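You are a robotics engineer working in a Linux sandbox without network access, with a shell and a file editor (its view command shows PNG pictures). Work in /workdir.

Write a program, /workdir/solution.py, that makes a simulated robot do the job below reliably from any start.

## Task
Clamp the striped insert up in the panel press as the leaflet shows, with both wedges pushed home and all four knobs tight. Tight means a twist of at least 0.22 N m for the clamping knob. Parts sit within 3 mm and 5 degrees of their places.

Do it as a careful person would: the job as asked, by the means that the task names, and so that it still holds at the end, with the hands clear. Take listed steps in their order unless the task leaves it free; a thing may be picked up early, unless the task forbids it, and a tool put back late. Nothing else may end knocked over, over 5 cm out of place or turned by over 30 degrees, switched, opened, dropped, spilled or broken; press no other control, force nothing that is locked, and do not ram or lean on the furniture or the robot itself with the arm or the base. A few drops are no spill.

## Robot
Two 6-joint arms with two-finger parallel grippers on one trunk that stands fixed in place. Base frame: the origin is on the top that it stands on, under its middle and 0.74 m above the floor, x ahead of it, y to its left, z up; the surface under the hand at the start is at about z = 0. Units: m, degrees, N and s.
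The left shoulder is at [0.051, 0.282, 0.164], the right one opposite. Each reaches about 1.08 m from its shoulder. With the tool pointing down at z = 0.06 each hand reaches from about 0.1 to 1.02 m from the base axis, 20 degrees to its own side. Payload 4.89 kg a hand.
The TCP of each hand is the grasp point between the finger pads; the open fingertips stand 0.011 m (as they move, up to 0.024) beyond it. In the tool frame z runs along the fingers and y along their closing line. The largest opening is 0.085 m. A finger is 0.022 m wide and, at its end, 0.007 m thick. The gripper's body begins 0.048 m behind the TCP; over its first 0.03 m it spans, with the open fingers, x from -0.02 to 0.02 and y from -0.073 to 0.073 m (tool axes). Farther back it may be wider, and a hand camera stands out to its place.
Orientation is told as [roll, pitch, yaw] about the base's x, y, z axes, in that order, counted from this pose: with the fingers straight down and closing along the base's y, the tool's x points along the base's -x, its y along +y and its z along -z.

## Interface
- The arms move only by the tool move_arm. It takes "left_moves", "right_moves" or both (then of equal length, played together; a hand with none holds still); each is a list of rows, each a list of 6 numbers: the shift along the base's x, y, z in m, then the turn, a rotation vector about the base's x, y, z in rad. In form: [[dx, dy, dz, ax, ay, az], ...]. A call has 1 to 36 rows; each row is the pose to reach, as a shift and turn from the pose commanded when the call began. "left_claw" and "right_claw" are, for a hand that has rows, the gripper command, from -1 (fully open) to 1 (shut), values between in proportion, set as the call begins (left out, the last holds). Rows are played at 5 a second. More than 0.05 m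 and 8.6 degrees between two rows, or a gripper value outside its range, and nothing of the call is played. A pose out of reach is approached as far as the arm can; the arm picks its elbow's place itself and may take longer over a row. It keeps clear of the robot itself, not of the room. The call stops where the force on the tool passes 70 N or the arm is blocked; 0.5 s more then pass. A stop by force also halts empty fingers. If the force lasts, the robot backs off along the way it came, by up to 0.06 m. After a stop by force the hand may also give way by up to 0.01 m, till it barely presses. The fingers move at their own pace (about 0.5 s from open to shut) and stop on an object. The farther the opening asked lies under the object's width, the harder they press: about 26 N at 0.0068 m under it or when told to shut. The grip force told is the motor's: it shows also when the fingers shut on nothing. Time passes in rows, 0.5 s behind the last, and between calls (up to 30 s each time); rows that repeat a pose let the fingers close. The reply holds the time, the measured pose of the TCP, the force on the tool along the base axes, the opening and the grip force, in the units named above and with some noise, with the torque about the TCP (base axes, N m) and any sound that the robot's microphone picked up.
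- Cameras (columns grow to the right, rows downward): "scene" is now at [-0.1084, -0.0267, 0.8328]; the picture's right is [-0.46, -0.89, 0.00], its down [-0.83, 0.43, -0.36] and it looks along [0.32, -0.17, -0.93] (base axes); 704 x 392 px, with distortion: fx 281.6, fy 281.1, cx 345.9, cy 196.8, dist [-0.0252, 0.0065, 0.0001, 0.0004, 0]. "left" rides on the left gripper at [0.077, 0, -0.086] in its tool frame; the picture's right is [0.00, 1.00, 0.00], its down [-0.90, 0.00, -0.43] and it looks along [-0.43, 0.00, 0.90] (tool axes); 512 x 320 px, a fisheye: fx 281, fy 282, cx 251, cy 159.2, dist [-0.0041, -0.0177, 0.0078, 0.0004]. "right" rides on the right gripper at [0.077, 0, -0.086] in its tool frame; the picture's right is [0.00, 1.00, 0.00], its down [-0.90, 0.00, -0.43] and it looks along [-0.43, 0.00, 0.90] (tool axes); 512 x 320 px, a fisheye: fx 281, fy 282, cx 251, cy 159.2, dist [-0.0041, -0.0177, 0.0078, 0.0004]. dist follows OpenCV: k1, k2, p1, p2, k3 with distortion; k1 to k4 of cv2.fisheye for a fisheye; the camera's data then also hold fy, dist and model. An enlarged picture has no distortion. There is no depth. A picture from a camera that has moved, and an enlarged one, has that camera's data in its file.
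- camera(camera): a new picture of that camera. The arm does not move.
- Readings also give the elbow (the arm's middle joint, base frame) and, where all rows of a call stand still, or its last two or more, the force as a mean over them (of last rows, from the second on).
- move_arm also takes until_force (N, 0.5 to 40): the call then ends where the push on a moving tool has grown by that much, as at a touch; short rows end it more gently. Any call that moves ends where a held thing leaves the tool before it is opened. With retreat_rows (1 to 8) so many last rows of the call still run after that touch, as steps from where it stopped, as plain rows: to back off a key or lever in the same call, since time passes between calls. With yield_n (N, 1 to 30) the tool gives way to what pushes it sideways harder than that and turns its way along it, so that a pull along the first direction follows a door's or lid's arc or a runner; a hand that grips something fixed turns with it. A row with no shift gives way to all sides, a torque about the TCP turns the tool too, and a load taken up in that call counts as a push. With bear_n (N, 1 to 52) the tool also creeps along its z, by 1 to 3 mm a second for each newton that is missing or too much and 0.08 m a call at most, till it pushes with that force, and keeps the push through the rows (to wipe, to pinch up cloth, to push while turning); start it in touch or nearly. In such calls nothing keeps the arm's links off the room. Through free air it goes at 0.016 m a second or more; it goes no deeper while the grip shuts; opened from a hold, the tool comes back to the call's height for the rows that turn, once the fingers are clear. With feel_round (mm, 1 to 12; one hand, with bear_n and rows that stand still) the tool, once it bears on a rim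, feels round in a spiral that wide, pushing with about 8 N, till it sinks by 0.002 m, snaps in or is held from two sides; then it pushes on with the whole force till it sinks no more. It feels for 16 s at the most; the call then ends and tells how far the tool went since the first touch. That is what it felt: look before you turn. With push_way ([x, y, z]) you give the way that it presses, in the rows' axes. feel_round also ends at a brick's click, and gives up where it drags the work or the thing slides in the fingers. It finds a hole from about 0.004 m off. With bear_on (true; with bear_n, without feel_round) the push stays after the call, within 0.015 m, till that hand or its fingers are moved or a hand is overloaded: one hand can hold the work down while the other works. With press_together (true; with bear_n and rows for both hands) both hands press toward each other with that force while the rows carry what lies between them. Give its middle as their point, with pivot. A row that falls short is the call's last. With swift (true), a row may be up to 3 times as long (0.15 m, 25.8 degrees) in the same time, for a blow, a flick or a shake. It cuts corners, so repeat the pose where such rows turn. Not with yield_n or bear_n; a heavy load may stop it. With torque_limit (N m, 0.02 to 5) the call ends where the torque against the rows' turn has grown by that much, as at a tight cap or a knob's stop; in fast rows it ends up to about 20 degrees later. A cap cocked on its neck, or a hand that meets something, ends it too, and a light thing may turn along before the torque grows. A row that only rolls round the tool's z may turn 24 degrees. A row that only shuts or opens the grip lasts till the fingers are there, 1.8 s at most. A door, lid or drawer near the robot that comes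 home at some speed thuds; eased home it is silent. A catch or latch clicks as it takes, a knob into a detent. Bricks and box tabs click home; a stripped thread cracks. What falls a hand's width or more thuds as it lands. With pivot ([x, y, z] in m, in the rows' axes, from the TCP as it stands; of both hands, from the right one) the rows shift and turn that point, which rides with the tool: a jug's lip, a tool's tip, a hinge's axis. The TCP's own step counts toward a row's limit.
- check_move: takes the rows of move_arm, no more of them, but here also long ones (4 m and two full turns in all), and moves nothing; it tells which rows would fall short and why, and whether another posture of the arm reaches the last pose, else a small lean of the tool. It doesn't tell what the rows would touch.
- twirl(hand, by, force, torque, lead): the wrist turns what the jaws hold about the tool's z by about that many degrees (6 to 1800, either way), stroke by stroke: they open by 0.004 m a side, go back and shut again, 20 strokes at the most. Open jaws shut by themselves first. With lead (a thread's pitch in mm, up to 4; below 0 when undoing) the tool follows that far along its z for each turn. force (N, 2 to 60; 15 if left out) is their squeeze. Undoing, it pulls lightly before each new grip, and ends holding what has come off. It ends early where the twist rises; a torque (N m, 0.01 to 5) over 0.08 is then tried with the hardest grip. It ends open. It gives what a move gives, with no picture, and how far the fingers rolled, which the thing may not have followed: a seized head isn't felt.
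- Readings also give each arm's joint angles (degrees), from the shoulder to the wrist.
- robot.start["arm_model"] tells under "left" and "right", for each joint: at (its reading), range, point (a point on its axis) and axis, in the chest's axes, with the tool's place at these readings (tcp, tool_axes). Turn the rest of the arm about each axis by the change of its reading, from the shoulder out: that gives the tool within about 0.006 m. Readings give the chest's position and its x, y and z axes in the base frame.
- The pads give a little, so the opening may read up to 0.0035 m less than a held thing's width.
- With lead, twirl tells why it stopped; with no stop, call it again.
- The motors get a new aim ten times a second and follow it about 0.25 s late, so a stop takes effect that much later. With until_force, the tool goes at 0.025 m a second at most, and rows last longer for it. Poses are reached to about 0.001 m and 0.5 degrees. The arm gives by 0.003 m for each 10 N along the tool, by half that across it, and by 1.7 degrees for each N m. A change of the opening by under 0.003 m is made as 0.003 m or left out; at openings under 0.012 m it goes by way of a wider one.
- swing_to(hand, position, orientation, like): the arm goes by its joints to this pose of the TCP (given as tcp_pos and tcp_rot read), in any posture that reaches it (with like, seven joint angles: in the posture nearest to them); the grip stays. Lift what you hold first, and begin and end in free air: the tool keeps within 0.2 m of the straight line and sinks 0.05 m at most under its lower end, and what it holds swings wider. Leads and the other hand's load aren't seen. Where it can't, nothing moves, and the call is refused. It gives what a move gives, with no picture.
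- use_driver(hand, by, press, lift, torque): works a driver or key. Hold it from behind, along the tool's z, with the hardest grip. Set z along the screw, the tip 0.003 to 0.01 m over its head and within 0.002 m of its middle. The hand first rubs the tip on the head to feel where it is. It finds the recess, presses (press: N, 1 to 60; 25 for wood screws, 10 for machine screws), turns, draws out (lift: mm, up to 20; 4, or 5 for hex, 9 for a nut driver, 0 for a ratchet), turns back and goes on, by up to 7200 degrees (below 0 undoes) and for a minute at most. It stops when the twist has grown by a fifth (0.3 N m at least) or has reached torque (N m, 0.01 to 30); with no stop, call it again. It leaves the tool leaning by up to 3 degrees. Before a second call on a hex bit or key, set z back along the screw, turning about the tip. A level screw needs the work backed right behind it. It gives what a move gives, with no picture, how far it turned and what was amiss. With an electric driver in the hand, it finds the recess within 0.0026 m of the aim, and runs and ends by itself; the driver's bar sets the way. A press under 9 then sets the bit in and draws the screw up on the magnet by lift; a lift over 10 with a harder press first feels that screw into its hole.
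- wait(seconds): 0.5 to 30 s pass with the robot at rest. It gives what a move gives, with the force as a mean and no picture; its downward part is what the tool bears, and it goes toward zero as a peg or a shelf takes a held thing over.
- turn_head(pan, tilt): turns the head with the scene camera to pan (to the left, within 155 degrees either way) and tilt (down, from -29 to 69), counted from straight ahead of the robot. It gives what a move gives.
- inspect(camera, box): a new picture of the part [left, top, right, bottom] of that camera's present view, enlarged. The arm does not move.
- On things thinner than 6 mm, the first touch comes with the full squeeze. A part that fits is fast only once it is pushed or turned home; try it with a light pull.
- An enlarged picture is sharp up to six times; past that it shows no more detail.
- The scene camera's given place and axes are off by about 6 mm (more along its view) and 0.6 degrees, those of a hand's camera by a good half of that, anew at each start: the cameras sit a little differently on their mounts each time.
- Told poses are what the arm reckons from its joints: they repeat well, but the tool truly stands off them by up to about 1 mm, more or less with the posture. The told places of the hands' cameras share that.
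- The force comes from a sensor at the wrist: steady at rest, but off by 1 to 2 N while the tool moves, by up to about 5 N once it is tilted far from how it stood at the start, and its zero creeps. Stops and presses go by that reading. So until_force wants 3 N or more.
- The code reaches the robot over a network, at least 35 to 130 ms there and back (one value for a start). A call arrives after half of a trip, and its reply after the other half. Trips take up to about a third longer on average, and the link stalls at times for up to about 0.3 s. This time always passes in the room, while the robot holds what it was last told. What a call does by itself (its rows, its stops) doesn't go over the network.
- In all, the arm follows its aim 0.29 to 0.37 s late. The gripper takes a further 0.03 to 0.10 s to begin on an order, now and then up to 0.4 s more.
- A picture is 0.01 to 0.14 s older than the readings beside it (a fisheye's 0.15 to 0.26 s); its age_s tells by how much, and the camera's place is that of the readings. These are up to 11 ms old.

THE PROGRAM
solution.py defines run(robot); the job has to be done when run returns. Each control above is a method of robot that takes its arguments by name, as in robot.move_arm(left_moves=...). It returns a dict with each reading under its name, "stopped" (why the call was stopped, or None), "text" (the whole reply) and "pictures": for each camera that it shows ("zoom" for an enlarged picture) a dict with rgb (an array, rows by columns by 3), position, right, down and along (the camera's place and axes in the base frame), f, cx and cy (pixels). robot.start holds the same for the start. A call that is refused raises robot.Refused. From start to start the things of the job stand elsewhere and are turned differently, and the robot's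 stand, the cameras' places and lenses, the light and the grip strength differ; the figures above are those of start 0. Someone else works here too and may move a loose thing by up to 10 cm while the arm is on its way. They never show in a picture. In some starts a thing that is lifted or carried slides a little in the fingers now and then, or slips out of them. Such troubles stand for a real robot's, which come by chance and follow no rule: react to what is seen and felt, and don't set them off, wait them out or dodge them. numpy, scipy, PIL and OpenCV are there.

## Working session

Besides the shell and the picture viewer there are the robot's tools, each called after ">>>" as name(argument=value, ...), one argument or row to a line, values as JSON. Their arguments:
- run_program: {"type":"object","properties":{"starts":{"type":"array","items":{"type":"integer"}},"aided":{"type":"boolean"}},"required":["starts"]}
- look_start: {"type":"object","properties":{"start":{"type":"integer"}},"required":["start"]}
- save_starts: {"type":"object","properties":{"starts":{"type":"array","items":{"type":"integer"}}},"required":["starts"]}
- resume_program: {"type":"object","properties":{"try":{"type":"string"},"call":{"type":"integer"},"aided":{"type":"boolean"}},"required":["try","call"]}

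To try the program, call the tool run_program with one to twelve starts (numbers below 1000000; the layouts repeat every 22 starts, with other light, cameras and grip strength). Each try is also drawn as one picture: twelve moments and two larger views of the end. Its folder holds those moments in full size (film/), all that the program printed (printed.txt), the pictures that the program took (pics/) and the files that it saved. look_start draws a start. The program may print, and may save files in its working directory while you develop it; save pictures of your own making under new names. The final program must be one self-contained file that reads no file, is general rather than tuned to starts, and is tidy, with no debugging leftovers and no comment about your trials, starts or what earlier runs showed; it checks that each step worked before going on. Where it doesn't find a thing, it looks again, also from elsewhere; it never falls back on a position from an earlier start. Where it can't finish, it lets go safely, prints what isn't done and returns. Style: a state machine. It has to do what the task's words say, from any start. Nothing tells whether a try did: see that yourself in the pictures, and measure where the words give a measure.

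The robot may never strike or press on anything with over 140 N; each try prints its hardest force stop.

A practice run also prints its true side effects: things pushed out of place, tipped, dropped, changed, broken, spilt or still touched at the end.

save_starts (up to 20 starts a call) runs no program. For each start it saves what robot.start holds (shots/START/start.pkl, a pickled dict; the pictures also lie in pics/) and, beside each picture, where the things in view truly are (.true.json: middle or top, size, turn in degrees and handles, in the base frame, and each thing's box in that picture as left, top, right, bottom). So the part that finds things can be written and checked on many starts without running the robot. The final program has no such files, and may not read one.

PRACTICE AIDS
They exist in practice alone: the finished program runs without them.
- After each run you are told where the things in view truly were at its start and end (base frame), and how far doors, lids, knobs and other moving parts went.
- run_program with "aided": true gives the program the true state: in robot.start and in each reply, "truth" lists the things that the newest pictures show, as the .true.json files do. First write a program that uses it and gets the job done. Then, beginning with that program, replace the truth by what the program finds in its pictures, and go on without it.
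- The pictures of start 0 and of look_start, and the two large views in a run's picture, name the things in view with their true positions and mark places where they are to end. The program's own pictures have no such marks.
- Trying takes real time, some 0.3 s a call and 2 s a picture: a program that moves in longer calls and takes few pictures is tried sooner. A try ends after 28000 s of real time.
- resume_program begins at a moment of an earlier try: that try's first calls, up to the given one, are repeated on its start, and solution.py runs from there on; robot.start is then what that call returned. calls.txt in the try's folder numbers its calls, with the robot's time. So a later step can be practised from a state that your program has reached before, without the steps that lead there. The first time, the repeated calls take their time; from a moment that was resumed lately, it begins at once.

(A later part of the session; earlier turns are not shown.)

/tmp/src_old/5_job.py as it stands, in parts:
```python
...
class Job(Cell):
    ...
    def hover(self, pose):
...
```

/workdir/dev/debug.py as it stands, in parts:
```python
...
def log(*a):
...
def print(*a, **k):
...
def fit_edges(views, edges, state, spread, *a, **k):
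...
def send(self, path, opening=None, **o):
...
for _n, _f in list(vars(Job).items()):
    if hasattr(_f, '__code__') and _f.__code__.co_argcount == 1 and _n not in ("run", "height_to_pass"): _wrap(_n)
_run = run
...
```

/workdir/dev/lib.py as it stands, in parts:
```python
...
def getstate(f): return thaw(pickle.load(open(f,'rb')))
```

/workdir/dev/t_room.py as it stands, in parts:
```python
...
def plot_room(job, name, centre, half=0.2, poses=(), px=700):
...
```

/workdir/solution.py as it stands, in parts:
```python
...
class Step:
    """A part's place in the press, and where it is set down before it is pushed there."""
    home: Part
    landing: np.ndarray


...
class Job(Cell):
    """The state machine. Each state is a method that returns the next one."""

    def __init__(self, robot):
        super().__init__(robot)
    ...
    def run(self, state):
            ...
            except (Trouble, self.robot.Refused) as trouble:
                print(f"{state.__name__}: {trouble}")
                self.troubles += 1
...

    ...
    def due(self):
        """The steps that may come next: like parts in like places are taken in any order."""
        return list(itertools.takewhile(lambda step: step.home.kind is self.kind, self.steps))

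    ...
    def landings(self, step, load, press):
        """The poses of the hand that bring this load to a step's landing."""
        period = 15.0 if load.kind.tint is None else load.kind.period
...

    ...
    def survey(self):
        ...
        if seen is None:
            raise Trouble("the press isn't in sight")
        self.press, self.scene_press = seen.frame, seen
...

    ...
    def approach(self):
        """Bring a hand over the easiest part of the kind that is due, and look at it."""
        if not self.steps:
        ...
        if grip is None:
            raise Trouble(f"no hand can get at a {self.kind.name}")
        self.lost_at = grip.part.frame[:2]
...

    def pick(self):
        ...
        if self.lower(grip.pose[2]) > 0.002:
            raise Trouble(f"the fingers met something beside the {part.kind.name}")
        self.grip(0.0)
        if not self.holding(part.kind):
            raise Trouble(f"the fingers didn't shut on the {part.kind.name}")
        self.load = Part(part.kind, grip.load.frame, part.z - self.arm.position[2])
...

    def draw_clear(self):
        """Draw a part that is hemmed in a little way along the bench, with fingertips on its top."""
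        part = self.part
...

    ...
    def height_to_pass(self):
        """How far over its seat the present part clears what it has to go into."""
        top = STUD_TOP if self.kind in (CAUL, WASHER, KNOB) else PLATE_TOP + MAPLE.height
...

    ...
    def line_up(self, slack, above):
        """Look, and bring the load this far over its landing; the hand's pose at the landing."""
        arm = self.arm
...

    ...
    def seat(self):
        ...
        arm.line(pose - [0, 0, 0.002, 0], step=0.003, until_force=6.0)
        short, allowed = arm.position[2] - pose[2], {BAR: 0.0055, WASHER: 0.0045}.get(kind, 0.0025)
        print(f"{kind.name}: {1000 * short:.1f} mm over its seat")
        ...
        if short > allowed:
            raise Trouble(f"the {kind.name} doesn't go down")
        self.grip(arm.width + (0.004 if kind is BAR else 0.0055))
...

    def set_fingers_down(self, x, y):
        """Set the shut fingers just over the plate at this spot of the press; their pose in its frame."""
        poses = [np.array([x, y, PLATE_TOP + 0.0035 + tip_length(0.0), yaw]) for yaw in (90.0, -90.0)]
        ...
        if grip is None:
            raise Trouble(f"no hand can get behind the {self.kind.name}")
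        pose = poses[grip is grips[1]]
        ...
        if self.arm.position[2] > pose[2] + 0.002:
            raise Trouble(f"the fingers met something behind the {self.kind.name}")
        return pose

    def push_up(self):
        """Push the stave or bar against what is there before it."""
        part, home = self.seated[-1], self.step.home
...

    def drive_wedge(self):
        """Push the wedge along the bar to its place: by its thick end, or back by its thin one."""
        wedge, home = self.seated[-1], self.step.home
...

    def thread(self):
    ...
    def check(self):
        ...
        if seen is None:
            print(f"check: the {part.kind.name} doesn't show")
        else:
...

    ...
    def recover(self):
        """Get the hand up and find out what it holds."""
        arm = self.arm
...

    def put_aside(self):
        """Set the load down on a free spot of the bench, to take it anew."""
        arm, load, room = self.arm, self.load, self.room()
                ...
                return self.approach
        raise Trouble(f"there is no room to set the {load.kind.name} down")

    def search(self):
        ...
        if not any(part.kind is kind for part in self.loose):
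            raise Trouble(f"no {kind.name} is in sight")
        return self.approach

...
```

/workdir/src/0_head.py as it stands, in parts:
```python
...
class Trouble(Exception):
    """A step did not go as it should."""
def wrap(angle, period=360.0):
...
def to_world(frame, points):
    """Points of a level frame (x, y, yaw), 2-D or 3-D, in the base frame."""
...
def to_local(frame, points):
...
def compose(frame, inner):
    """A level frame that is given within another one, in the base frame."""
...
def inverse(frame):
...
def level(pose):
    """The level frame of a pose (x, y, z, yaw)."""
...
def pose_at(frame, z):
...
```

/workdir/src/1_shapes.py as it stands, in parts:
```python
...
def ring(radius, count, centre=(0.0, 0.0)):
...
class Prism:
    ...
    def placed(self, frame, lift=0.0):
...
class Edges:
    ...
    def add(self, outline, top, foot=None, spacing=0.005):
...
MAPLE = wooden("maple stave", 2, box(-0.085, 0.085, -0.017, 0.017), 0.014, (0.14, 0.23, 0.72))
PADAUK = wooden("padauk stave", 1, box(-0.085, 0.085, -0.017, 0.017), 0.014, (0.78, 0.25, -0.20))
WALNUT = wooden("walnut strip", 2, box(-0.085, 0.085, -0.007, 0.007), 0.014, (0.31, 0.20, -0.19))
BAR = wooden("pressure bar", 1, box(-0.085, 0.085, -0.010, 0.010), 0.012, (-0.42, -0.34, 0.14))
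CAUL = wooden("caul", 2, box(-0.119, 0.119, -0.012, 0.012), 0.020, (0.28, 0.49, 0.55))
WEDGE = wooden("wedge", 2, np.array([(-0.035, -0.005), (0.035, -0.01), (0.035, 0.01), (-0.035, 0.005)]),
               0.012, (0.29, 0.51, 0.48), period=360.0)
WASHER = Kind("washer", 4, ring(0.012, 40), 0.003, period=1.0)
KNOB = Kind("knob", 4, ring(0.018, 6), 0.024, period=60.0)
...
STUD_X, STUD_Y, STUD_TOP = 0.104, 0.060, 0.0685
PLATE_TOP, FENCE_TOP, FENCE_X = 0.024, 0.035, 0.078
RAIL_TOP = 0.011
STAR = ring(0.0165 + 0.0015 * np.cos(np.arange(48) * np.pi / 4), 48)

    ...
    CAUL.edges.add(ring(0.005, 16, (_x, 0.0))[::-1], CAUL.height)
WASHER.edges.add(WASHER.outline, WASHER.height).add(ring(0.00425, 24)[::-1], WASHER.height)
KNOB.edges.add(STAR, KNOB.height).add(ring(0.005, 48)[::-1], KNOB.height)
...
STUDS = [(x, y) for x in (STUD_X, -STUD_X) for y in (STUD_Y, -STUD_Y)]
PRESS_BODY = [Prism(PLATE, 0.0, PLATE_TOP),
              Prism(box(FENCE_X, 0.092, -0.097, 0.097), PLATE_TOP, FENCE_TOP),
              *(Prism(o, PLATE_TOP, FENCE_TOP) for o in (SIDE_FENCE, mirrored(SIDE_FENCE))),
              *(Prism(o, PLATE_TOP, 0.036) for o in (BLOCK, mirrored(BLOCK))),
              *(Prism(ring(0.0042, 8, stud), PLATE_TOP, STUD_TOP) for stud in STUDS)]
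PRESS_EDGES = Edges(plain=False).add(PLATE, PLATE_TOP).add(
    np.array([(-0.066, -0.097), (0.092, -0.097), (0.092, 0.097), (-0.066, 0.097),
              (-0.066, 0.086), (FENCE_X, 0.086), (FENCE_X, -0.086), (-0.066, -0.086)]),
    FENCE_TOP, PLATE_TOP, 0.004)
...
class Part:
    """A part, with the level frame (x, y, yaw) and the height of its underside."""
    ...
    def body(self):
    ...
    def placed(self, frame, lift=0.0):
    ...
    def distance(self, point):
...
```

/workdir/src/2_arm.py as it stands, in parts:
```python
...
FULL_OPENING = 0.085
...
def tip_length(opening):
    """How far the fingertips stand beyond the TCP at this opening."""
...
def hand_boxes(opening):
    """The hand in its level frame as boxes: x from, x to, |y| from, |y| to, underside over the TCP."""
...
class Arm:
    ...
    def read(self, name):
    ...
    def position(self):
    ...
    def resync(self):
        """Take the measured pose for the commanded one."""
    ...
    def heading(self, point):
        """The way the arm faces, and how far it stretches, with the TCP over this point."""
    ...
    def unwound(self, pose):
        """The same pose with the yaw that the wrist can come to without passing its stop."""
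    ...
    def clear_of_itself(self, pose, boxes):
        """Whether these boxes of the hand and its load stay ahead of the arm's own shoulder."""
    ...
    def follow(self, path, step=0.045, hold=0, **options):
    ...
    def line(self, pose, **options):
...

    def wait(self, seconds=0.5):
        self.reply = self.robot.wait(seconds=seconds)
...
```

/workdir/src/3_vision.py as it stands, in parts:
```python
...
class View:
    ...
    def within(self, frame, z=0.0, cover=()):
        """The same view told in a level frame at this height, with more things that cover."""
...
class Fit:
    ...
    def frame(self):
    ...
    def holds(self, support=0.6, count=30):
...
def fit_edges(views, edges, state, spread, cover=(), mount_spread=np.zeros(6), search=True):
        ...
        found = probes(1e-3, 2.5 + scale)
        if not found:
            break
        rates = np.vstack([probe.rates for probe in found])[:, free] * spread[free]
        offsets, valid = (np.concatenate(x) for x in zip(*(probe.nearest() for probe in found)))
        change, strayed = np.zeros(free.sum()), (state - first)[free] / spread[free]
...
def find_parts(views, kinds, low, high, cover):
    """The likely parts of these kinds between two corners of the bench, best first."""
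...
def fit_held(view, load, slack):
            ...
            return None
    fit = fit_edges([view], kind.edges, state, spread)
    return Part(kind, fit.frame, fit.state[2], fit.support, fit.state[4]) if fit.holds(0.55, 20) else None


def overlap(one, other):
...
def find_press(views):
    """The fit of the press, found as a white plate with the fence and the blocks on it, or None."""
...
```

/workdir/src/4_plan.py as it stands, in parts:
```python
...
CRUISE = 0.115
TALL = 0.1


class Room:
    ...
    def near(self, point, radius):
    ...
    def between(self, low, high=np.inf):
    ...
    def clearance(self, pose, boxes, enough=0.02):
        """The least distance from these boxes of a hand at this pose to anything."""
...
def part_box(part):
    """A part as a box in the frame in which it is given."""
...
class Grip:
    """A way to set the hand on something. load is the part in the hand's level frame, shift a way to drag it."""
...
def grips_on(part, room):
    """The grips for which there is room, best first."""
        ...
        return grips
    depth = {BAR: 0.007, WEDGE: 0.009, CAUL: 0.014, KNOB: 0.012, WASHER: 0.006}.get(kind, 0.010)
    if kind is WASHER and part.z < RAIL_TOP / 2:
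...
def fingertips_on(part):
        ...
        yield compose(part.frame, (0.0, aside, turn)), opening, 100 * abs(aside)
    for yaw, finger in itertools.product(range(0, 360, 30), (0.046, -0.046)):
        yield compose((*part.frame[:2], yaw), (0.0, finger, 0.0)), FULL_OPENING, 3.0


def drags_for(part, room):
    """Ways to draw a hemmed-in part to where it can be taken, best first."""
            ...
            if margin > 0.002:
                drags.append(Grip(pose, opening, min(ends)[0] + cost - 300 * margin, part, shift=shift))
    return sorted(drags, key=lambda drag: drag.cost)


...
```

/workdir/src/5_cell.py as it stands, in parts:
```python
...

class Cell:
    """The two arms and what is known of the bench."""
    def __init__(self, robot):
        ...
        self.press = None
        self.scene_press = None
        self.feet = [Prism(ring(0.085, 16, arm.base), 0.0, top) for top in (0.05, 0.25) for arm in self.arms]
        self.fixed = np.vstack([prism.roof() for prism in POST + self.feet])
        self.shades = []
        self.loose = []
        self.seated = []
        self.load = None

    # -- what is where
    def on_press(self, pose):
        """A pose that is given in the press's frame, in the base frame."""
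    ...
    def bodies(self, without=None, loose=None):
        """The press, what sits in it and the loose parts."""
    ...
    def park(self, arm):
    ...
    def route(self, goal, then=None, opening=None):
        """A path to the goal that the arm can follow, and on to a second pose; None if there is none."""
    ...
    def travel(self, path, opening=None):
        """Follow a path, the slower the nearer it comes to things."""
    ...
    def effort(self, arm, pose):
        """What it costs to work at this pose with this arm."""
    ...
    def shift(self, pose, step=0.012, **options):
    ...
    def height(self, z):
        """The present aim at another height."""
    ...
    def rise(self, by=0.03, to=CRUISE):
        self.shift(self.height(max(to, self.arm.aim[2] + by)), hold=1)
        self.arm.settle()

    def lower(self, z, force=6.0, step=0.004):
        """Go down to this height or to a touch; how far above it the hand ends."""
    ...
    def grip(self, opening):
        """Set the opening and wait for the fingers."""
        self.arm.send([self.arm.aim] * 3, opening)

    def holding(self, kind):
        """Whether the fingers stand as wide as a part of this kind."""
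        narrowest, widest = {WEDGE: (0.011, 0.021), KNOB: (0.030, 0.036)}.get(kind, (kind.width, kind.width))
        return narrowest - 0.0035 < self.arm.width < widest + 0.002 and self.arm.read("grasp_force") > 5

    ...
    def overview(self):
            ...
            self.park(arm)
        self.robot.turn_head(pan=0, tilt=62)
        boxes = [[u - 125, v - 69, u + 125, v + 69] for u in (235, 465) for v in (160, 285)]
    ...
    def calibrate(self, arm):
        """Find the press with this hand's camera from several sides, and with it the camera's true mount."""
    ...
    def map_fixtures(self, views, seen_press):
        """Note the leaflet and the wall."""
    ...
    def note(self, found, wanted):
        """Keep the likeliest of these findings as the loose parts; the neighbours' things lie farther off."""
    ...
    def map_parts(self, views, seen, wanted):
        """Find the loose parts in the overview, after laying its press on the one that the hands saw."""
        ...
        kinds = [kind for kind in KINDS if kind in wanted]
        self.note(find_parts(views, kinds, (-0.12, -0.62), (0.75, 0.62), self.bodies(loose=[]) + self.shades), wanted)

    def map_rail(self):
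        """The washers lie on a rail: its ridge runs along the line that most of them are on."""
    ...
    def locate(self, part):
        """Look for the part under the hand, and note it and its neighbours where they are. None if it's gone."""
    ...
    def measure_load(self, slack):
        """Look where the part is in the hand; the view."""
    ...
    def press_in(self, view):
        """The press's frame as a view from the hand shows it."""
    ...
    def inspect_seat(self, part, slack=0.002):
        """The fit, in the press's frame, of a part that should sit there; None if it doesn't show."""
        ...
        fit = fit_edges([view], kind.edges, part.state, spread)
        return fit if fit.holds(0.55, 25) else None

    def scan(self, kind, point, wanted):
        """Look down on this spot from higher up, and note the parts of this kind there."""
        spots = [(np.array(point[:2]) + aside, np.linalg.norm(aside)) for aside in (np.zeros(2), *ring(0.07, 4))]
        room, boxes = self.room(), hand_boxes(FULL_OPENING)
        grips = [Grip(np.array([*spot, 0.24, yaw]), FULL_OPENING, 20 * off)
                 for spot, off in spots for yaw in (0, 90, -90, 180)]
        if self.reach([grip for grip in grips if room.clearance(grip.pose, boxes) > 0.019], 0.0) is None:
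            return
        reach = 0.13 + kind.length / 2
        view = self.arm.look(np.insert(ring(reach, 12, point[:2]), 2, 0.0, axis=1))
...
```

```bash
cd /workdir && cp -r src src_v15 && python3 - <<'E'
def sub(p, a, b, n=1):
    s=open(p).read(); assert s.count(a)>=1, (p,a); open(p,'w').write(s.replace(a,b) if n==0 else s.replace(a,b,n))
sub('src/1_shapes.py','STAR = ring(0.0165 + 0.0015 *','STAR = ring(0.0168 + 0.0015 *')
sub('src/1_shapes.py','WASHER.edges.add(WASHER.outline, WASHER.height)','WASHER.edges.add(ring(0.01208, 40), WASHER.height)')
sub('src/2_arm.py','''    def wait(self, seconds=0.5):''','''    def screw(self, angle, rate, lead=0.0, **options):
        """Roll clockwise by this angle, rate degrees a row, sinking by the lead for each turn."""
        count = math.ceil(abs(angle) / rate)
        change = np.array([0.0, 0.0, -lead / 360, -1.0]) * angle / count
        return self.send([self.aim + change * (row + 1) for row in range(count)], **options)

    def wait(self, seconds=0.5):''')
sub('src/3_vision.py','''    fit = fit_edges([view], kind.edges, state, spread)
    return Part(kind, fit.frame, fit.state[2], fit.support, fit.state[4]) if fit.holds(0.55, 20) else None''',
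'''    fit = fit_edges([view], kind.edges, state, spread)
    if kind.tint is None and abs(fit.state[2] - load.z) < 0.0015:
        fit = fit_edges([view], kind.edges, [*fit.state[:2], load.z, *fit.state[3:]], [0.001, 0.0003, 0, spread[3], 0, 0])
    return Part(kind, fit.frame, fit.state[2], fit.support, fit.state[4]) if fit.holds(0.5, 20) else None''')
sub('src/4_plan.py','WASHER: 0.006}','WASHER: 0.0045}')
sub('src/4_plan.py','''    for yaw, finger in itertools.product(range(0, 360, 30), (0.046, -0.046)):
        yield compose((*part.frame[:2], yaw), (0.0, finger, 0.0)), FULL_OPENING, 3.0
''','''    for share, yaw, finger in itertools.product((0.0, 0.35, -0.35), range(0, 360, 15), (0.046, -0.046)):
        spot = to_world(part.frame, (share * kind.length, 0.0))
        yield compose((*spot, yaw), (0.0, finger, 0.0)), FULL_OPENING, 3.0 + 5 * abs(share)
''')
sub('src/4_plan.py','''min(ends)[0] + cost - 300 * margin, part, shift=shift))
    return sorted(drags, key=lambda drag: drag.cost)
''','''min(ends)[0] + cost + 300 * (0.008 - margin), part, shift=shift))
    return sorted(drags, key=lambda drag: drag.cost)


def sweep(arm, pose, room):
    """The highest and the lowest yaw of the widest roll that the hand can make round a knob here."""
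    room, boxes = room.between(TALL).near(pose, 0.2), hand_boxes(KNOB_OPENING)

    def free(yaw):
        turned = np.array([*pose[:3], yaw])
        return room.clearance(turned, boxes) > 0.002 and arm.clear_of_itself(turned, boxes)

    yaws = arm.heading(pose)[0] + np.arange(160, -161, -2.5)
    widest = max((list(run) for is_free, run in itertools.groupby(yaws, free) if is_free), key=len, default=[])
    if len(widest) < 4:
        raise Trouble("there is no room to turn the knob")
    return widest[0], widest[-1]
''')
sub('src/4_plan.py','TALL = 0.1\n','TALL = 0.1\nKNOB_OPENING = 0.043\n')
sub('src/5_cell.py','''        self.shift(self.height(max(to, self.arm.aim[2] + by)), hold=1)
''','''        pose = self.height(max(to, self.arm.aim[2] + by))
        if self.load is not None or not self.arm.line(pose, step=0.012, hold=1):
            self.shift(pose, hold=1)
''')
sub('src/5_cell.py','self.arm.send([self.arm.aim] * 3, opening)','self.arm.send([self.arm.aim], opening)')
sub('src/5_cell.py','''{WEDGE: (0.011, 0.021), KNOB: (0.030, 0.036)}.get(kind, (kind.width, kind.width))''','''(0.011, 0.021) if kind is WEDGE else (kind.width, kind.width)''')
sub('src/5_cell.py','''        self.scene_press = None
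''','''        self.gaze = GAZES[0]
        self.scene_press = None
''')
sub('src/5_cell.py','''        self.loose = []
        self.seated = []
''','''        self.loose = []
        self.vacant = []
        self.seated = []
''')
sub('src/5_cell.py','''class Cell:''','''GAZES = ((0, 62), (0, 52), (-20, 58), (20, 58))


class Cell:''')
sub('src/5_cell.py','''turn_head(pan=0, tilt=62)''','''turn_head(pan=self.gaze[0], tilt=self.gaze[1])''')
sub('src/5_cell.py','''        self.note(find_parts(views, kinds, (-0.12, -0.62), (0.75, 0.62), self.bodies(loose=[]) + self.shades), wanted)
''','''        found = find_parts(views, kinds, (-0.12, -0.62), (0.75, 0.62), self.bodies(loose=[]) + self.shades)
        for part in found:
            part.score -= 0.3 * any(part.kind is gone.kind and part.distance(gone.frame) < 0.01 for gone in self.vacant)
        self.note(found, wanted)
''')
sub('src/5_cell.py','''        if not found:
            return None
        part = min(''','''        if not found:
            self.vacant.append(part)
            return None
        part = min(''')
sub('src/5_cell.py','return fit if fit.holds(0.55, 25) else None','return fit if fit.holds(0.55, 20) else None')
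sub('src/5_cell.py','''    def scan(self, kind, point, wanted):
        """Look down on this spot from higher up, and note the parts of this kind there."""
        spots = [(np.array(point[:2]) + aside, np.linalg.norm(aside)) for aside in (np.zeros(2), *ring(0.07, 4))]
        room, boxes = self.room(), hand_boxes(FULL_OPENING)
        grips = [Grip(np.array([*spot, 0.24, yaw]), FULL_OPENING, 20 * off)
                 for spot, off in spots for yaw in (0, 90, -90, 180)]
        if self.reach([grip for grip in grips if room.clearance(grip.pose, boxes) > 0.019], 0.0) is None:
            return
''','''    def hover(self, point, z):
        """Bring the camera of an open hand over this spot, or near it; whether that could be done."""
        room, boxes = self.room(), hand_boxes(FULL_OPENING)
        grips = [Grip(pose_at(compose((*(point[:2] + aside), yaw), (0.03, 0.0, 0.0)), z), FULL_OPENING,
                      40 * np.linalg.norm(aside))
                 for aside in (np.zeros(2), *ring(0.04, 8), *ring(0.08, 8)) for yaw in range(0, 360, 45)]
        return self.reach([grip for grip in grips if room.clearance(grip.pose, boxes) > 0.012], 0.0) is not None

    def scan(self, kind, point, wanted):
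        """Look down on this spot from higher up, and note the parts of this kind there."""
        if not self.hover(point, 0.24):
            return
''')
E
cat > src/6_job.py <<'E'
# ---------------------------------------------------------------- the job

WEDGE_HOME = 0.0665
LEAD = 0.00125
RUN_DOWN = 1500.0
TIGHT = 0.4
PATIENCE = 7


@dataclass(eq=False)
class Step:
    """A part's place in the press, and where it is set down before it is pushed there."""
    home: Part
    landing: np.ndarray


def leaflet_steps():
    steps, edge = [], FENCE_X
    for kind in (MAPLE, WALNUT, PADAUK, WALNUT, MAPLE, BAR):
        home = np.array([edge - kind.width / 2, 0.0, 90.0])
        steps.append(Step(Part(kind, home, PLATE_TOP), home - [0.0088 if kind is BAR else 0.018, 0, 0]))
        edge -= kind.width
    for side in (-1, 1):
        home = np.array([edge - 0.0076, side * WEDGE_HOME, side * 94.09])
        steps.append(Step(Part(WEDGE, home, PLATE_TOP), home + [-0.0022, side * 0.031, 0]))
    caul_z = PLATE_TOP + MAPLE.height
    seats = [Part(CAUL, np.array([0.0, y, 0.0]), caul_z) for y in (-STUD_Y, STUD_Y)]
    for kind, z in ((WASHER, caul_z + CAUL.height), (KNOB, caul_z + CAUL.height + WASHER.height)):
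        seats += [Part(kind, np.array([*stud, 0.0]), z) for stud in STUDS]
    return steps + [Step(seat, seat.frame) for seat in seats]


class Job(Cell):
    """The state machine. Each state is a method that returns the next one."""

    def __init__(self, robot):
        super().__init__(robot)
        self.steps = leaflet_steps()
        self.slack_knobs = [step.home for step in self.steps if step.home.kind is KNOB]
        self.slack_knobs.sort(key=lambda knob: (knob.frame[1], -knob.frame[0]))
        self.surveyed = False
        self.part = None
        self.way = None
        self.placed = None
        self.lost_at = None
        self.blocked = []
        self.troubles = 0
        self.repeats = 0

    def run(self, state):
        while state is not None:
            try:
                state = state()
            except (Trouble, self.robot.Refused) as trouble:
                print(f"{state.__name__}: {trouble}")
                self.troubles += 1
                state = self.recover if self.troubles < PATIENCE else self.give_up

    @property
    def step(self):
        return self.steps[0]

    @property
    def kind(self):
        return self.step.home.kind

    @property
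    def due(self):
        """The steps that may come next: like parts in like places are taken in any order."""
        return list(itertools.takewhile(lambda step: step.home.kind is self.kind, self.steps))

    @property
    def wanted(self):
        return [step.home.kind for step in self.steps]

    @property
    def at_hand(self):
        """The loose parts of the kind that is due."""
        return [part for part in self.loose if part.kind is self.kind]

    @property
    def height_to_pass(self):
        """How far over its seat the present part clears what it has to go into."""
        top = STUD_TOP if self.kind in (CAUL, WASHER, KNOB) else PLATE_TOP + MAPLE.height
        return top - self.step.home.z

    def landings(self, step, load, press):
        """The poses of the hand that bring this load to a step's landing."""
        period = 15.0 if load.kind.tint is None else load.kind.period
        return [pose_at(compose(compose(press, step.landing + [0, 0, turn]), inverse(load.frame)), step.home.z - load.z)
                for turn in np.arange(0, 360, period)]

    # -- finding and taking a part

    def survey(self):
        """Find the press, calibrate the hands' cameras on it, and map the bench."""
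        self.gaze = GAZES[self.troubles % len(GAZES)]
        views = self.overview()
        seen = find_press(views)
        if seen is None:
            raise Trouble("the press isn't in sight")
        self.press, self.scene_press = seen.frame, seen
        levelled = [view.within(np.zeros(3), seen.state[2]) for view in views]
        self.map_fixtures(levelled, seen.frame)
        for arm in self.arms:
            self.calibrate(arm)
        self.map_fixtures(levelled, seen.frame)
        self.map_parts(views, seen, self.wanted)
        self.map_rail()
        self.surveyed, self.troubles = True, 0
        return self.approach

    def ways_to_take(self, parts):
        """Grips on these parts, and drags too where no grip is an easy one."""
        ways = [grip for part in parts for grip in grips_on(part, self.room(part))]
        if not ways or (min(way.cost for way in ways) > 2.5 and self.repeats < 2):
            ways += [drag for part in parts for drag in drags_for(part, self.room(part))]
        for way, pose in itertools.product(ways, self.blocked):
            way.cost += 3.0 * (np.linalg.norm(way.pose[:2] - pose[:2]) < 0.005 and abs(wrap(way.pose[3] - pose[3])) < 8)
        return ways

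    def placing_effort(self, arm, way):
        if way.load is None:
            return 1.5
        return min(5.0, *(self.effort(arm, pose) for step in self.due
                          for pose in self.landings(step, way.load, self.press)))

    def approach(self):
        """Bring a hand over the easiest part of the kind that is due, and look at it."""
        if not self.steps:
            return self.tighten
        if not self.at_hand:
            return self.search
        way = self.reach(self.ways_to_take(self.at_hand), 0.085, self.placing_effort)
        if way is None:
            raise Trouble(f"no hand can get at a {self.kind.name}")
        self.lost_at = way.part.frame[:2]
        self.part = self.locate(way.part)
        if self.part is None:
            raise Trouble(f"the {self.kind.name} isn't where it was seen")
        return self.close_in

    def close_in(self):
        """Set the hand just over the part."""
        self.way = self.reach(self.ways_to_take([self.part]), 0.03, self.placing_effort)
        if self.way is None:
            raise Trouble(f"there is no room to take the {self.kind.name}")
        return self.pick if self.way.shift is None else self.draw_clear

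    def pick(self):
        part, grip = self.part, self.way
        spare = part.body.top - 0.005 - (grip.pose[2] - tip_length(part.kind.width))
        if self.lower(grip.pose[2]) > max(0.001, spare):
            self.blocked.append(grip.pose)
            raise Trouble(f"the fingers met something beside the {part.kind.name}")
        self.grip(0.0)
        if not self.holding(part.kind):
            raise Trouble(f"the fingers didn't shut on the {part.kind.name}")
        self.load = Part(part.kind, grip.load.frame, part.z - self.arm.position[2])
        self.loose.remove(part)
        self.shift(self.height(self.arm.aim[2] + 0.02), step=0.007, hold=1)
        self.measure_load(0.008)
        self.repeats = 0
        return self.carry

    def draw_clear(self):
        """Draw a part that is hemmed in a little way along the bench, with fingertips on its top."""
        part, drag = self.part, self.way
        self.repeats += 1
        if self.repeats > 5 or self.lower(drag.pose[2] - 0.002, step=0.003) > 0.0055:
            self.blocked.append(drag.pose)
            raise Trouble(f"the {part.kind.name} can't be drawn clear")
        self.arm.line(self.arm.aim + [*drag.shift, 0, 0], step=0.002, bear_n=8.0)
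        self.rise()
        part.frame = part.frame + [*drag.shift, 0]
        return self.approach

    # -- putting it in its place

    def carry(self):
        """Take the load over its landing; a knob so that the wrist has its whole roll ahead."""
        arm, room, options = self.arm, self.room(), []
        boxes = hand_boxes(arm.width + 0.006)
        for step in self.due:
            poses = self.landings(step, self.load, self.press)
            if self.kind is KNOB:
                poses = [np.array([*poses[0][:3], sweep(arm, poses[0], room)[0]])]
            options += [(self.effort(arm, pose) + abs(arm.unwound(pose)[3] - arm.aim[3]) / 200
                         + np.linalg.norm(pose[:2] - arm.aim[:2])
                         - 200 * room.clearance(pose + [0, 0, 0.012, 0], boxes), step, pose) for pose in poses]
        for _, step, pose in sorted(options, key=lambda option: option[0])[:10]:
            path = self.route(pose + [0, 0, self.height_to_pass + 0.012, 0], pose)
            if path:
                self.steps.insert(0, self.steps.pop(self.steps.index(step)))
                self.travel(path)
                return self.seat
        raise Trouble(f"this hand can't take the {self.kind.name} to its place")

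    def line_up(self, slack, above):
        """Look, and bring the load this far over its landing; the hand's pose at the landing."""
        arm = self.arm
        press = self.press_in(self.measure_load(slack))
        poses = self.landings(self.step, self.load, press)
        pose = arm.unwound(min(poses, key=lambda p: abs(wrap(p[3] - arm.aim[3]))))
        if self.kind.tint is None:
            over_stud = (*compose(press, self.step.landing)[:2], arm.aim[3])
            pose = pose_at(compose(over_stud, (*-self.load.frame[:2], 0)), pose[2])
        elif self.kind.length == BAR.length:
            pose = pose_at(compose(level(pose), (-0.0003, 0.0, 0.0)), pose[2])
        self.shift(pose + [0, 0, above, 0], hold=2)
        return pose

    def wiggle(self, pose, offsets):
        """Slide the load about on what it has met, bearing lightly, and go down again."""
        arm = self.arm
        z = arm.position[2] - 0.0015
        arm.follow([pose_at(compose(level(pose), (x, y, 0.0)), z) for x, y in offsets], step=0.001, until_force=20.0)
        arm.line(pose_at(level(pose), z))
        self.lower(pose[2], step=0.003)

    def seat(self):
        """Lower the load into its place. A washer is let go just over the caul, which a push there would tip."""
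        arm, kind = self.arm, self.kind
        above = self.height_to_pass + 0.004
        self.line_up(0.006, above + 0.002)
        pose = self.line_up(0.0015, above)
        pose[:2] += np.clip(arm.aim[:2] - arm.position[:2], -0.0006, 0.0006)
        highest = pose[2] + {BAR: 0.0055, WASHER: 0.007, KNOB: 0.0105}.get(kind, 0.0025)
        pose[2] += 0.004 if kind in (WASHER, KNOB) else -0.002
        arm.line(pose, step=0.003, until_force=6.0)
        for radius in (0.0015, 0.0025):
            if arm.position[2] > highest:
                lengthwise = [(0, 0), (radius + 0.001, 0), (-radius - 0.001, 0)]
                self.wiggle(pose, lengthwise if kind.length == BAR.length else ring(radius, 8))
        if arm.position[2] > highest:
            raise Trouble(f"the {kind.name} doesn't go down")
        return self.start_thread if kind is KNOB else self.let_go

    def note_placed(self):
        self.placed = Part(self.kind, self.step.landing.copy(), self.step.home.z)
        self.seated.append(self.placed)
        self.load, self.repeats = None, 0

    def let_go(self):
        self.grip(self.arm.width + (0.004 if self.kind is BAR else 0.0055))
        self.note_placed()
        self.rise()
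        if self.kind.length == BAR.length:
            return self.push_up
        return self.drive_wedge if self.kind is WEDGE else self.check

    def set_fingers_down(self, x, y):
        """Set the shut fingers just over the plate at this spot of the press; their pose in its frame."""
        poses = [np.array([x, y, PLATE_TOP + 0.0035 + tip_length(0.0), yaw]) for yaw in (90.0, -90.0)]
        room, boxes = self.room().between(TALL), hand_boxes(0.0)
        grips = [Grip(pose, 0.0, -200 * room.clearance(pose, boxes)) for pose in map(self.on_press, poses)]
        grip = self.reach(grips, 0.02)
        if grip is None:
            raise Trouble(f"no hand can get behind the {self.kind.name}")
        pose = poses[grip is grips[1]]
        self.arm.line(self.on_press(pose), step=0.004, until_force=6.0)
        if self.arm.position[2] > pose[2] + 0.002:
            raise Trouble(f"the fingers met something behind the {self.kind.name}")
        return pose

    def push_up(self):
        """Push the stave or bar against what is there before it."""
        part, home = self.placed, self.step.home
        pose = self.set_fingers_down(part.frame[0] - part.kind.width / 2 - 0.018, 0.0)
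        pose[0] = home.frame[0] - part.kind.width / 2 - 0.0125
        self.arm.line(self.on_press(pose + [0.003, 0, 0, 0]), step=0.003, until_force=15.0)
        part.frame = home.frame.copy()
        self.shift(self.on_press(pose - [0.005, 0, 0, 0]))
        self.rise()
        return self.check

    def drive_wedge(self):
        """Push the wedge along the bar to its place: by its thick end, or back by its thin one."""
        wedge, home = self.placed, self.step.home
        out = math.copysign(1.0, wedge.frame[1] - home.frame[1])
        reach = out * (WEDGE.length / 2 + 0.011)
        pose = self.set_fingers_down(-0.082 if out * home.frame[1] > 0 else -0.088, wedge.frame[1] + reach + out * 0.006)
        arm, pose[1] = self.arm, home.frame[1] + reach
        if arm.line(self.on_press(pose + [0, out * 0.002, 0, 0]), step=0.002, until_force=10.0):
            lag = np.clip(to_local(self.press, arm.position[:2])[1] - pose[1] - out * 0.002, -0.001, 0.001)
            arm.line(self.on_press(pose - [0, lag, 0, 0]), step=0.001, until_force=10.0)
        wedge.frame = np.array([home.frame[0], to_local(self.press, arm.position[:2])[1] - reach, home.frame[2]])
        self.shift(self.on_press(pose + [0, wedge.frame[1] - home.frame[1] + out * 0.005, 0, 0]))
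        self.rise()
        return self.check

    def check(self):
        """Look whether the part sits in its place, and push it again if it doesn't."""
        part, home = self.placed, self.step.home
        seen = self.inspect_seat(part)
        if seen is None and self.hover(part.placed(self.press).frame, 0.16):
            seen = self.inspect_seat(part, 0.006)
        if seen is None:
            print(f"check: the {part.kind.name} doesn't show")
        else:
            part.frame = seen.frame
            off = seen.frame - home.frame
            self.repeats += 1
            if part.kind is WEDGE and not -0.0012 < off[1] * np.sign(home.frame[1]) < 0.0015 and self.repeats < 4:
                return self.drive_wedge
            if part.kind.length == BAR.length and off[0] < -0.0018 and self.repeats < 3:
                return self.push_up
        self.steps.pop(0)
        self.placed, self.lost_at, self.troubles, self.repeats = None, None, 0, 0
        return self.approach

    # -- the knobs

    def start_thread(self):
        """Turn the knob a little on its stud; a light pull tells whether it has caught the thread."""
        arm = self.arm
        lowest = sweep(arm, arm.aim, self.room())[1]
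        arm.send([self.height(arm.position[2] - 0.001)] * 2)
        arm.screw(np.clip(arm.aim[3] - lowest, 5.0, 60.0), 8.0, LEAD, torque_limit=0.2)
        pose = self.height(arm.position[2])
        arm.send([pose + [0, 0, 0.002, 0]] * 3)
        if arm.position[2] - pose[2] < 0.001:
            arm.send([pose])
            self.note_placed()
            return self.run_down
        self.repeats += 1
        if self.repeats % 3 == 0:
            raise Trouble("the knob doesn't catch the thread")
        self.rise(0.012, 0.0)
        return self.carry

    def wind(self, most, rate, torque):
        """Screw the knob in the fingers down in strokes, to this torque; how far it turned."""
        arm, turned = self.arm, 0.0
        highest, lowest = sweep(arm, arm.aim, self.room())
        while turned < most - 1:
            if arm.aim[3] - lowest < 5:
                self.grip(KNOB_OPENING)
                if not arm.screw(arm.aim[3] - highest, 23.0):
                    raise Trouble(f"the hand was stopped: {arm.reply['stopped']}")
                self.grip(0.0)
            if not self.holding(KNOB):
                raise Trouble("the fingers didn't shut on the knob")
            before = arm.aim[3]
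            went_on = arm.screw(min(before - lowest, most - turned, 36 * rate), rate, LEAD, torque_limit=torque)
            turned += before - arm.aim[3]
            if not went_on:
                if "torque" not in (arm.reply["stopped"] or ""):
                    raise Trouble(f"the hand was stopped: {arm.reply['stopped']}")
                break
        self.grip(KNOB_OPENING)
        self.rise(0.0, 0.125)
        return turned

    def run_down(self):
        """Run the knob down to just over its washer: tightened alone, it would tip the caul."""
        self.wind(RUN_DOWN - 60, 23.0, 0.2)
        return self.check

    def tighten(self):
        """Tighten the knobs in turn. One is done when, at a later visit, it hardly gives any more."""
        if not self.slack_knobs:
            return self.finish
        knob, room = self.slack_knobs[0], self.room()
        for arm in sorted(self.arms, key=lambda arm: arm is not self.arm):
            pose = pose_at(compose(arm.press, knob.frame), knob.body.top - 0.011 + tip_length(KNOB.width))
            pose[3] = sweep(arm, pose, room)[0]
            if self.reach([Grip(pose, KNOB_OPENING)], 0.03, lambda other, _: 0.0 if other is arm else np.inf):
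                break
        else:
            raise Trouble("no hand can get at a knob")
        if self.lower(pose[2]) > 0.003:
            raise Trouble("the fingers met something beside the knob")
        self.grip(0.0)
        turned = self.wind(2400.0, 9.0, TIGHT)
        if turned > 2390:
            raise Trouble("a knob turns without getting tight")
        self.slack_knobs.pop(0)
        self.repeats += 1
        if turned > 30 and self.repeats < 20:
            self.slack_knobs.append(knob)
        return self.tighten

    def finish(self):
        for arm in self.arms:
            self.park(arm)
        return self.report

    def report(self):
        undone = [f"a {kind.name} isn't in place" for kind in self.wanted]
        undone += [f"{len(self.slack_knobs)} knobs aren't tight"] if self.slack_knobs else []
        print("Not done: " + "; ".join(undone) if undone else "Done: the insert is clamped up in the press.")
        return None

    # -- when something goes wrong

    def recover(self):
        """Get the hand up and find out what it holds."""
        arm = self.arm
        arm.wait()
        arm.resync()
        if self.load is not None and self.holding(self.load.kind):
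            self.rise(0.02, 0.0)
            return self.put_aside
        if self.load is not None:
            self.load, self.lost_at = None, arm.aim[:2].copy()
        if self.part in self.loose:
            self.loose.remove(self.part)
        if arm.read("grasp_force") > 5 and arm.width > 0.002:
            self.grip(min(arm.width + 0.007, FULL_OPENING))
        self.rise(0.0)
        if not self.surveyed:
            return self.survey
        if not self.steps:
            return self.tighten
        return self.search if self.placed is None else self.check

    def set_down(self):
        """Lower the load till it rests on something, and let go of it."""
        arm, load = self.arm, self.load
        self.lower(-load.z - 0.01, step=0.003)
        self.grip(arm.width + 0.012)
        self.loose.append(Part(load.kind, compose(level(arm.pose), load.frame), 0.0, 1.0))
        self.load = None
        self.rise()

    def put_aside(self):
        """Set the load down on a free spot of the bench, to take it anew."""
        arm, load, room = self.arm, self.load, self.room()
        boxes = np.vstack([hand_boxes(arm.width + 0.014), part_box(load)])
        poses = [self.on_press((x, y, -load.z, wrap(arm.aim[3] - self.press[2]) + turn)) for turn in (0, 90, -90)
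                 for x in np.arange(-0.26, 0.25, 0.03) for y in np.arange(-0.36, 0.37, 0.03)]
        costs = [min(3.0, max(self.effort(other, pose) for other in self.arms)) + self.effort(arm, pose)
                 + 2 * np.linalg.norm(pose[:2] - arm.aim[:2]) - 150 * room.clearance(pose, boxes, 0.03) for pose in poses]
        for index in np.argsort(costs)[:8]:
            pose = poses[index]
            path = self.route(pose + [0, 0, 0.035, 0], pose) if room.clearance(pose, boxes) > 0.006 else None
            if path:
                self.travel(path)
                self.set_down()
                return self.approach if self.troubles < PATIENCE else self.finish
        raise Trouble(f"there is no room to set the {load.kind.name} down")

    def search(self):
        """Find a missing part again: near where it was, in a new overview, then all over the bench."""
        kind = self.kind
        if self.lost_at is not None:
            self.scan(kind, self.lost_at, self.wanted)
        if self.troubles > 1 or len(self.at_hand) < self.wanted.count(kind):
            views = self.overview()
            seen = fit_edges(views, PRESS_EDGES, self.scene_press.state, [0.001, 0.001, 0.001, 0.2, 0, 0],
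                             self.bodies()[len(PRESS_BODY):])
            self.map_parts(views, seen, self.wanted)
        for spot in itertools.product((-0.25, 0.0, 0.22), (-0.42, -0.22, 0.0, 0.22, 0.42)):
            if not self.at_hand:
                self.scan(kind, to_world(self.press, spot), self.wanted)
        if not self.at_hand:
            self.troubles += 2
            raise Trouble(f"no {kind.name} is in sight")
        return self.approach

    def give_up(self):
        """Put down what is held and clear the hands, as far as that can be done."""
        excess = self.troubles - PATIENCE
        if excess > 4:
            return self.report
        self.arm.wait()
        if self.load is None or not self.holding(self.load.kind):
            self.load = None
            self.grip(min(self.arm.width + 0.007, FULL_OPENING))
        elif excess < 2:
            return self.put_aside
        else:
            self.set_down()
        return self.finish


def run(robot):
    job = Job(robot)
    job.run(job.survey)
E
sed -i 's/not in ("run", "height_to_pass")/not in ("run", "note_placed", "set_down")/' dev/debug.py
cat >> dev/debug.py <<'E'
_wind = Job.wind
def wind(self, *a):
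    t = _wind(self, *a); log("   wound", round(t)); return t
Job.wind = wind
E
./build.sh dev/debug.py
cat > dev/t_ways.py <<'E'
exec(open('/workdir/dev/t_room.py').read().split("if __name__")[0])
job=getstate(sys.argv[1]); job.repeats=0; job.blocked=[]
t=time.time(); ways=job.ways_to_take(job.at_hand); print(time.time()-t, len(ways))
ways.sort(key=lambda w:w.cost)
for w in ways[:6]: print(w.pose,w.opening,round(w.cost,2),w.shift)
plot_room(job,'/tmp/room.png',ways[0].part.frame[:2]-[.05,0],poses=[(ways[0].pose,ways[0].opening)])
E
python3 dev/t_ways.py runs/015_start0/$(ls runs/015_start0 | grep _pick | sort -t_ -k2 -n | sed -n 5p); python3 dev/t_ways.py runs/015_start17/state_258_approach.pkl
```

```text
1.7121877670288086 126
[ 0.4635 -0.1035  0.0348  3.2896] 0.052000000000000005 1.75 [0.008  0.0005]
[ 0.4635 -0.1035  0.0348  3.2896] 0.052000000000000005 2.02 [0.008 0.009]
[ 0.4635 -0.1035  0.0348  3.2896] 0.052000000000000005 2.25 [ 0.006  -0.0053]
[ 0.4585 -0.1038  0.0348  3.2896] 0.052000000000000005 2.25 [0.008  0.0005]
[ 0.4684 -0.1032  0.0348  3.2896] 0.052000000000000005 2.25 [0.008  0.0005]
[ 0.4585 -0.1038  0.0348  3.2896] 0.052000000000000005 2.52 [0.008 0.009]
0.3423948287963867 6
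[ 0.5379  0.1777  0.0232 45.    ] 0.085 9.0 [-0.0607  0.0202]
[ 0.5585  0.1896  0.0232 15.    ] 0.085 9.06 [-0.0607  0.0202]
[ 0.5475  0.185   0.0232 30.    ] 0.085 9.12 [-0.0607  0.0202]
[ 0.5379  0.1777  0.0232 45.    ] 0.085 9.38 [-0.0161  0.0322]
[ 0.5585  0.1896  0.0232 15.    ] 0.085 9.44 [-0.0161  0.0322]
[ 0.5475  0.185   0.0232 30.    ] 0.085 9.51 [-0.0161  0.0322]
```

```bash
cd /workdir && f=runs/015_start0/$(ls runs/015_start0 | grep _pick | sort -t_ -k2 -n | sed -n 5p); echo $f; python3 dev/t_ways.py $f >/dev/null; n=$(echo $f | sed 's/.*state_\([0-9]*\)_.*/\1/'); grep -A8 "== pick maple call $n" runs/015_start0/log.txt | cut -c1-200
```

```text
runs/015_start0/state_172_pick.pkl
```

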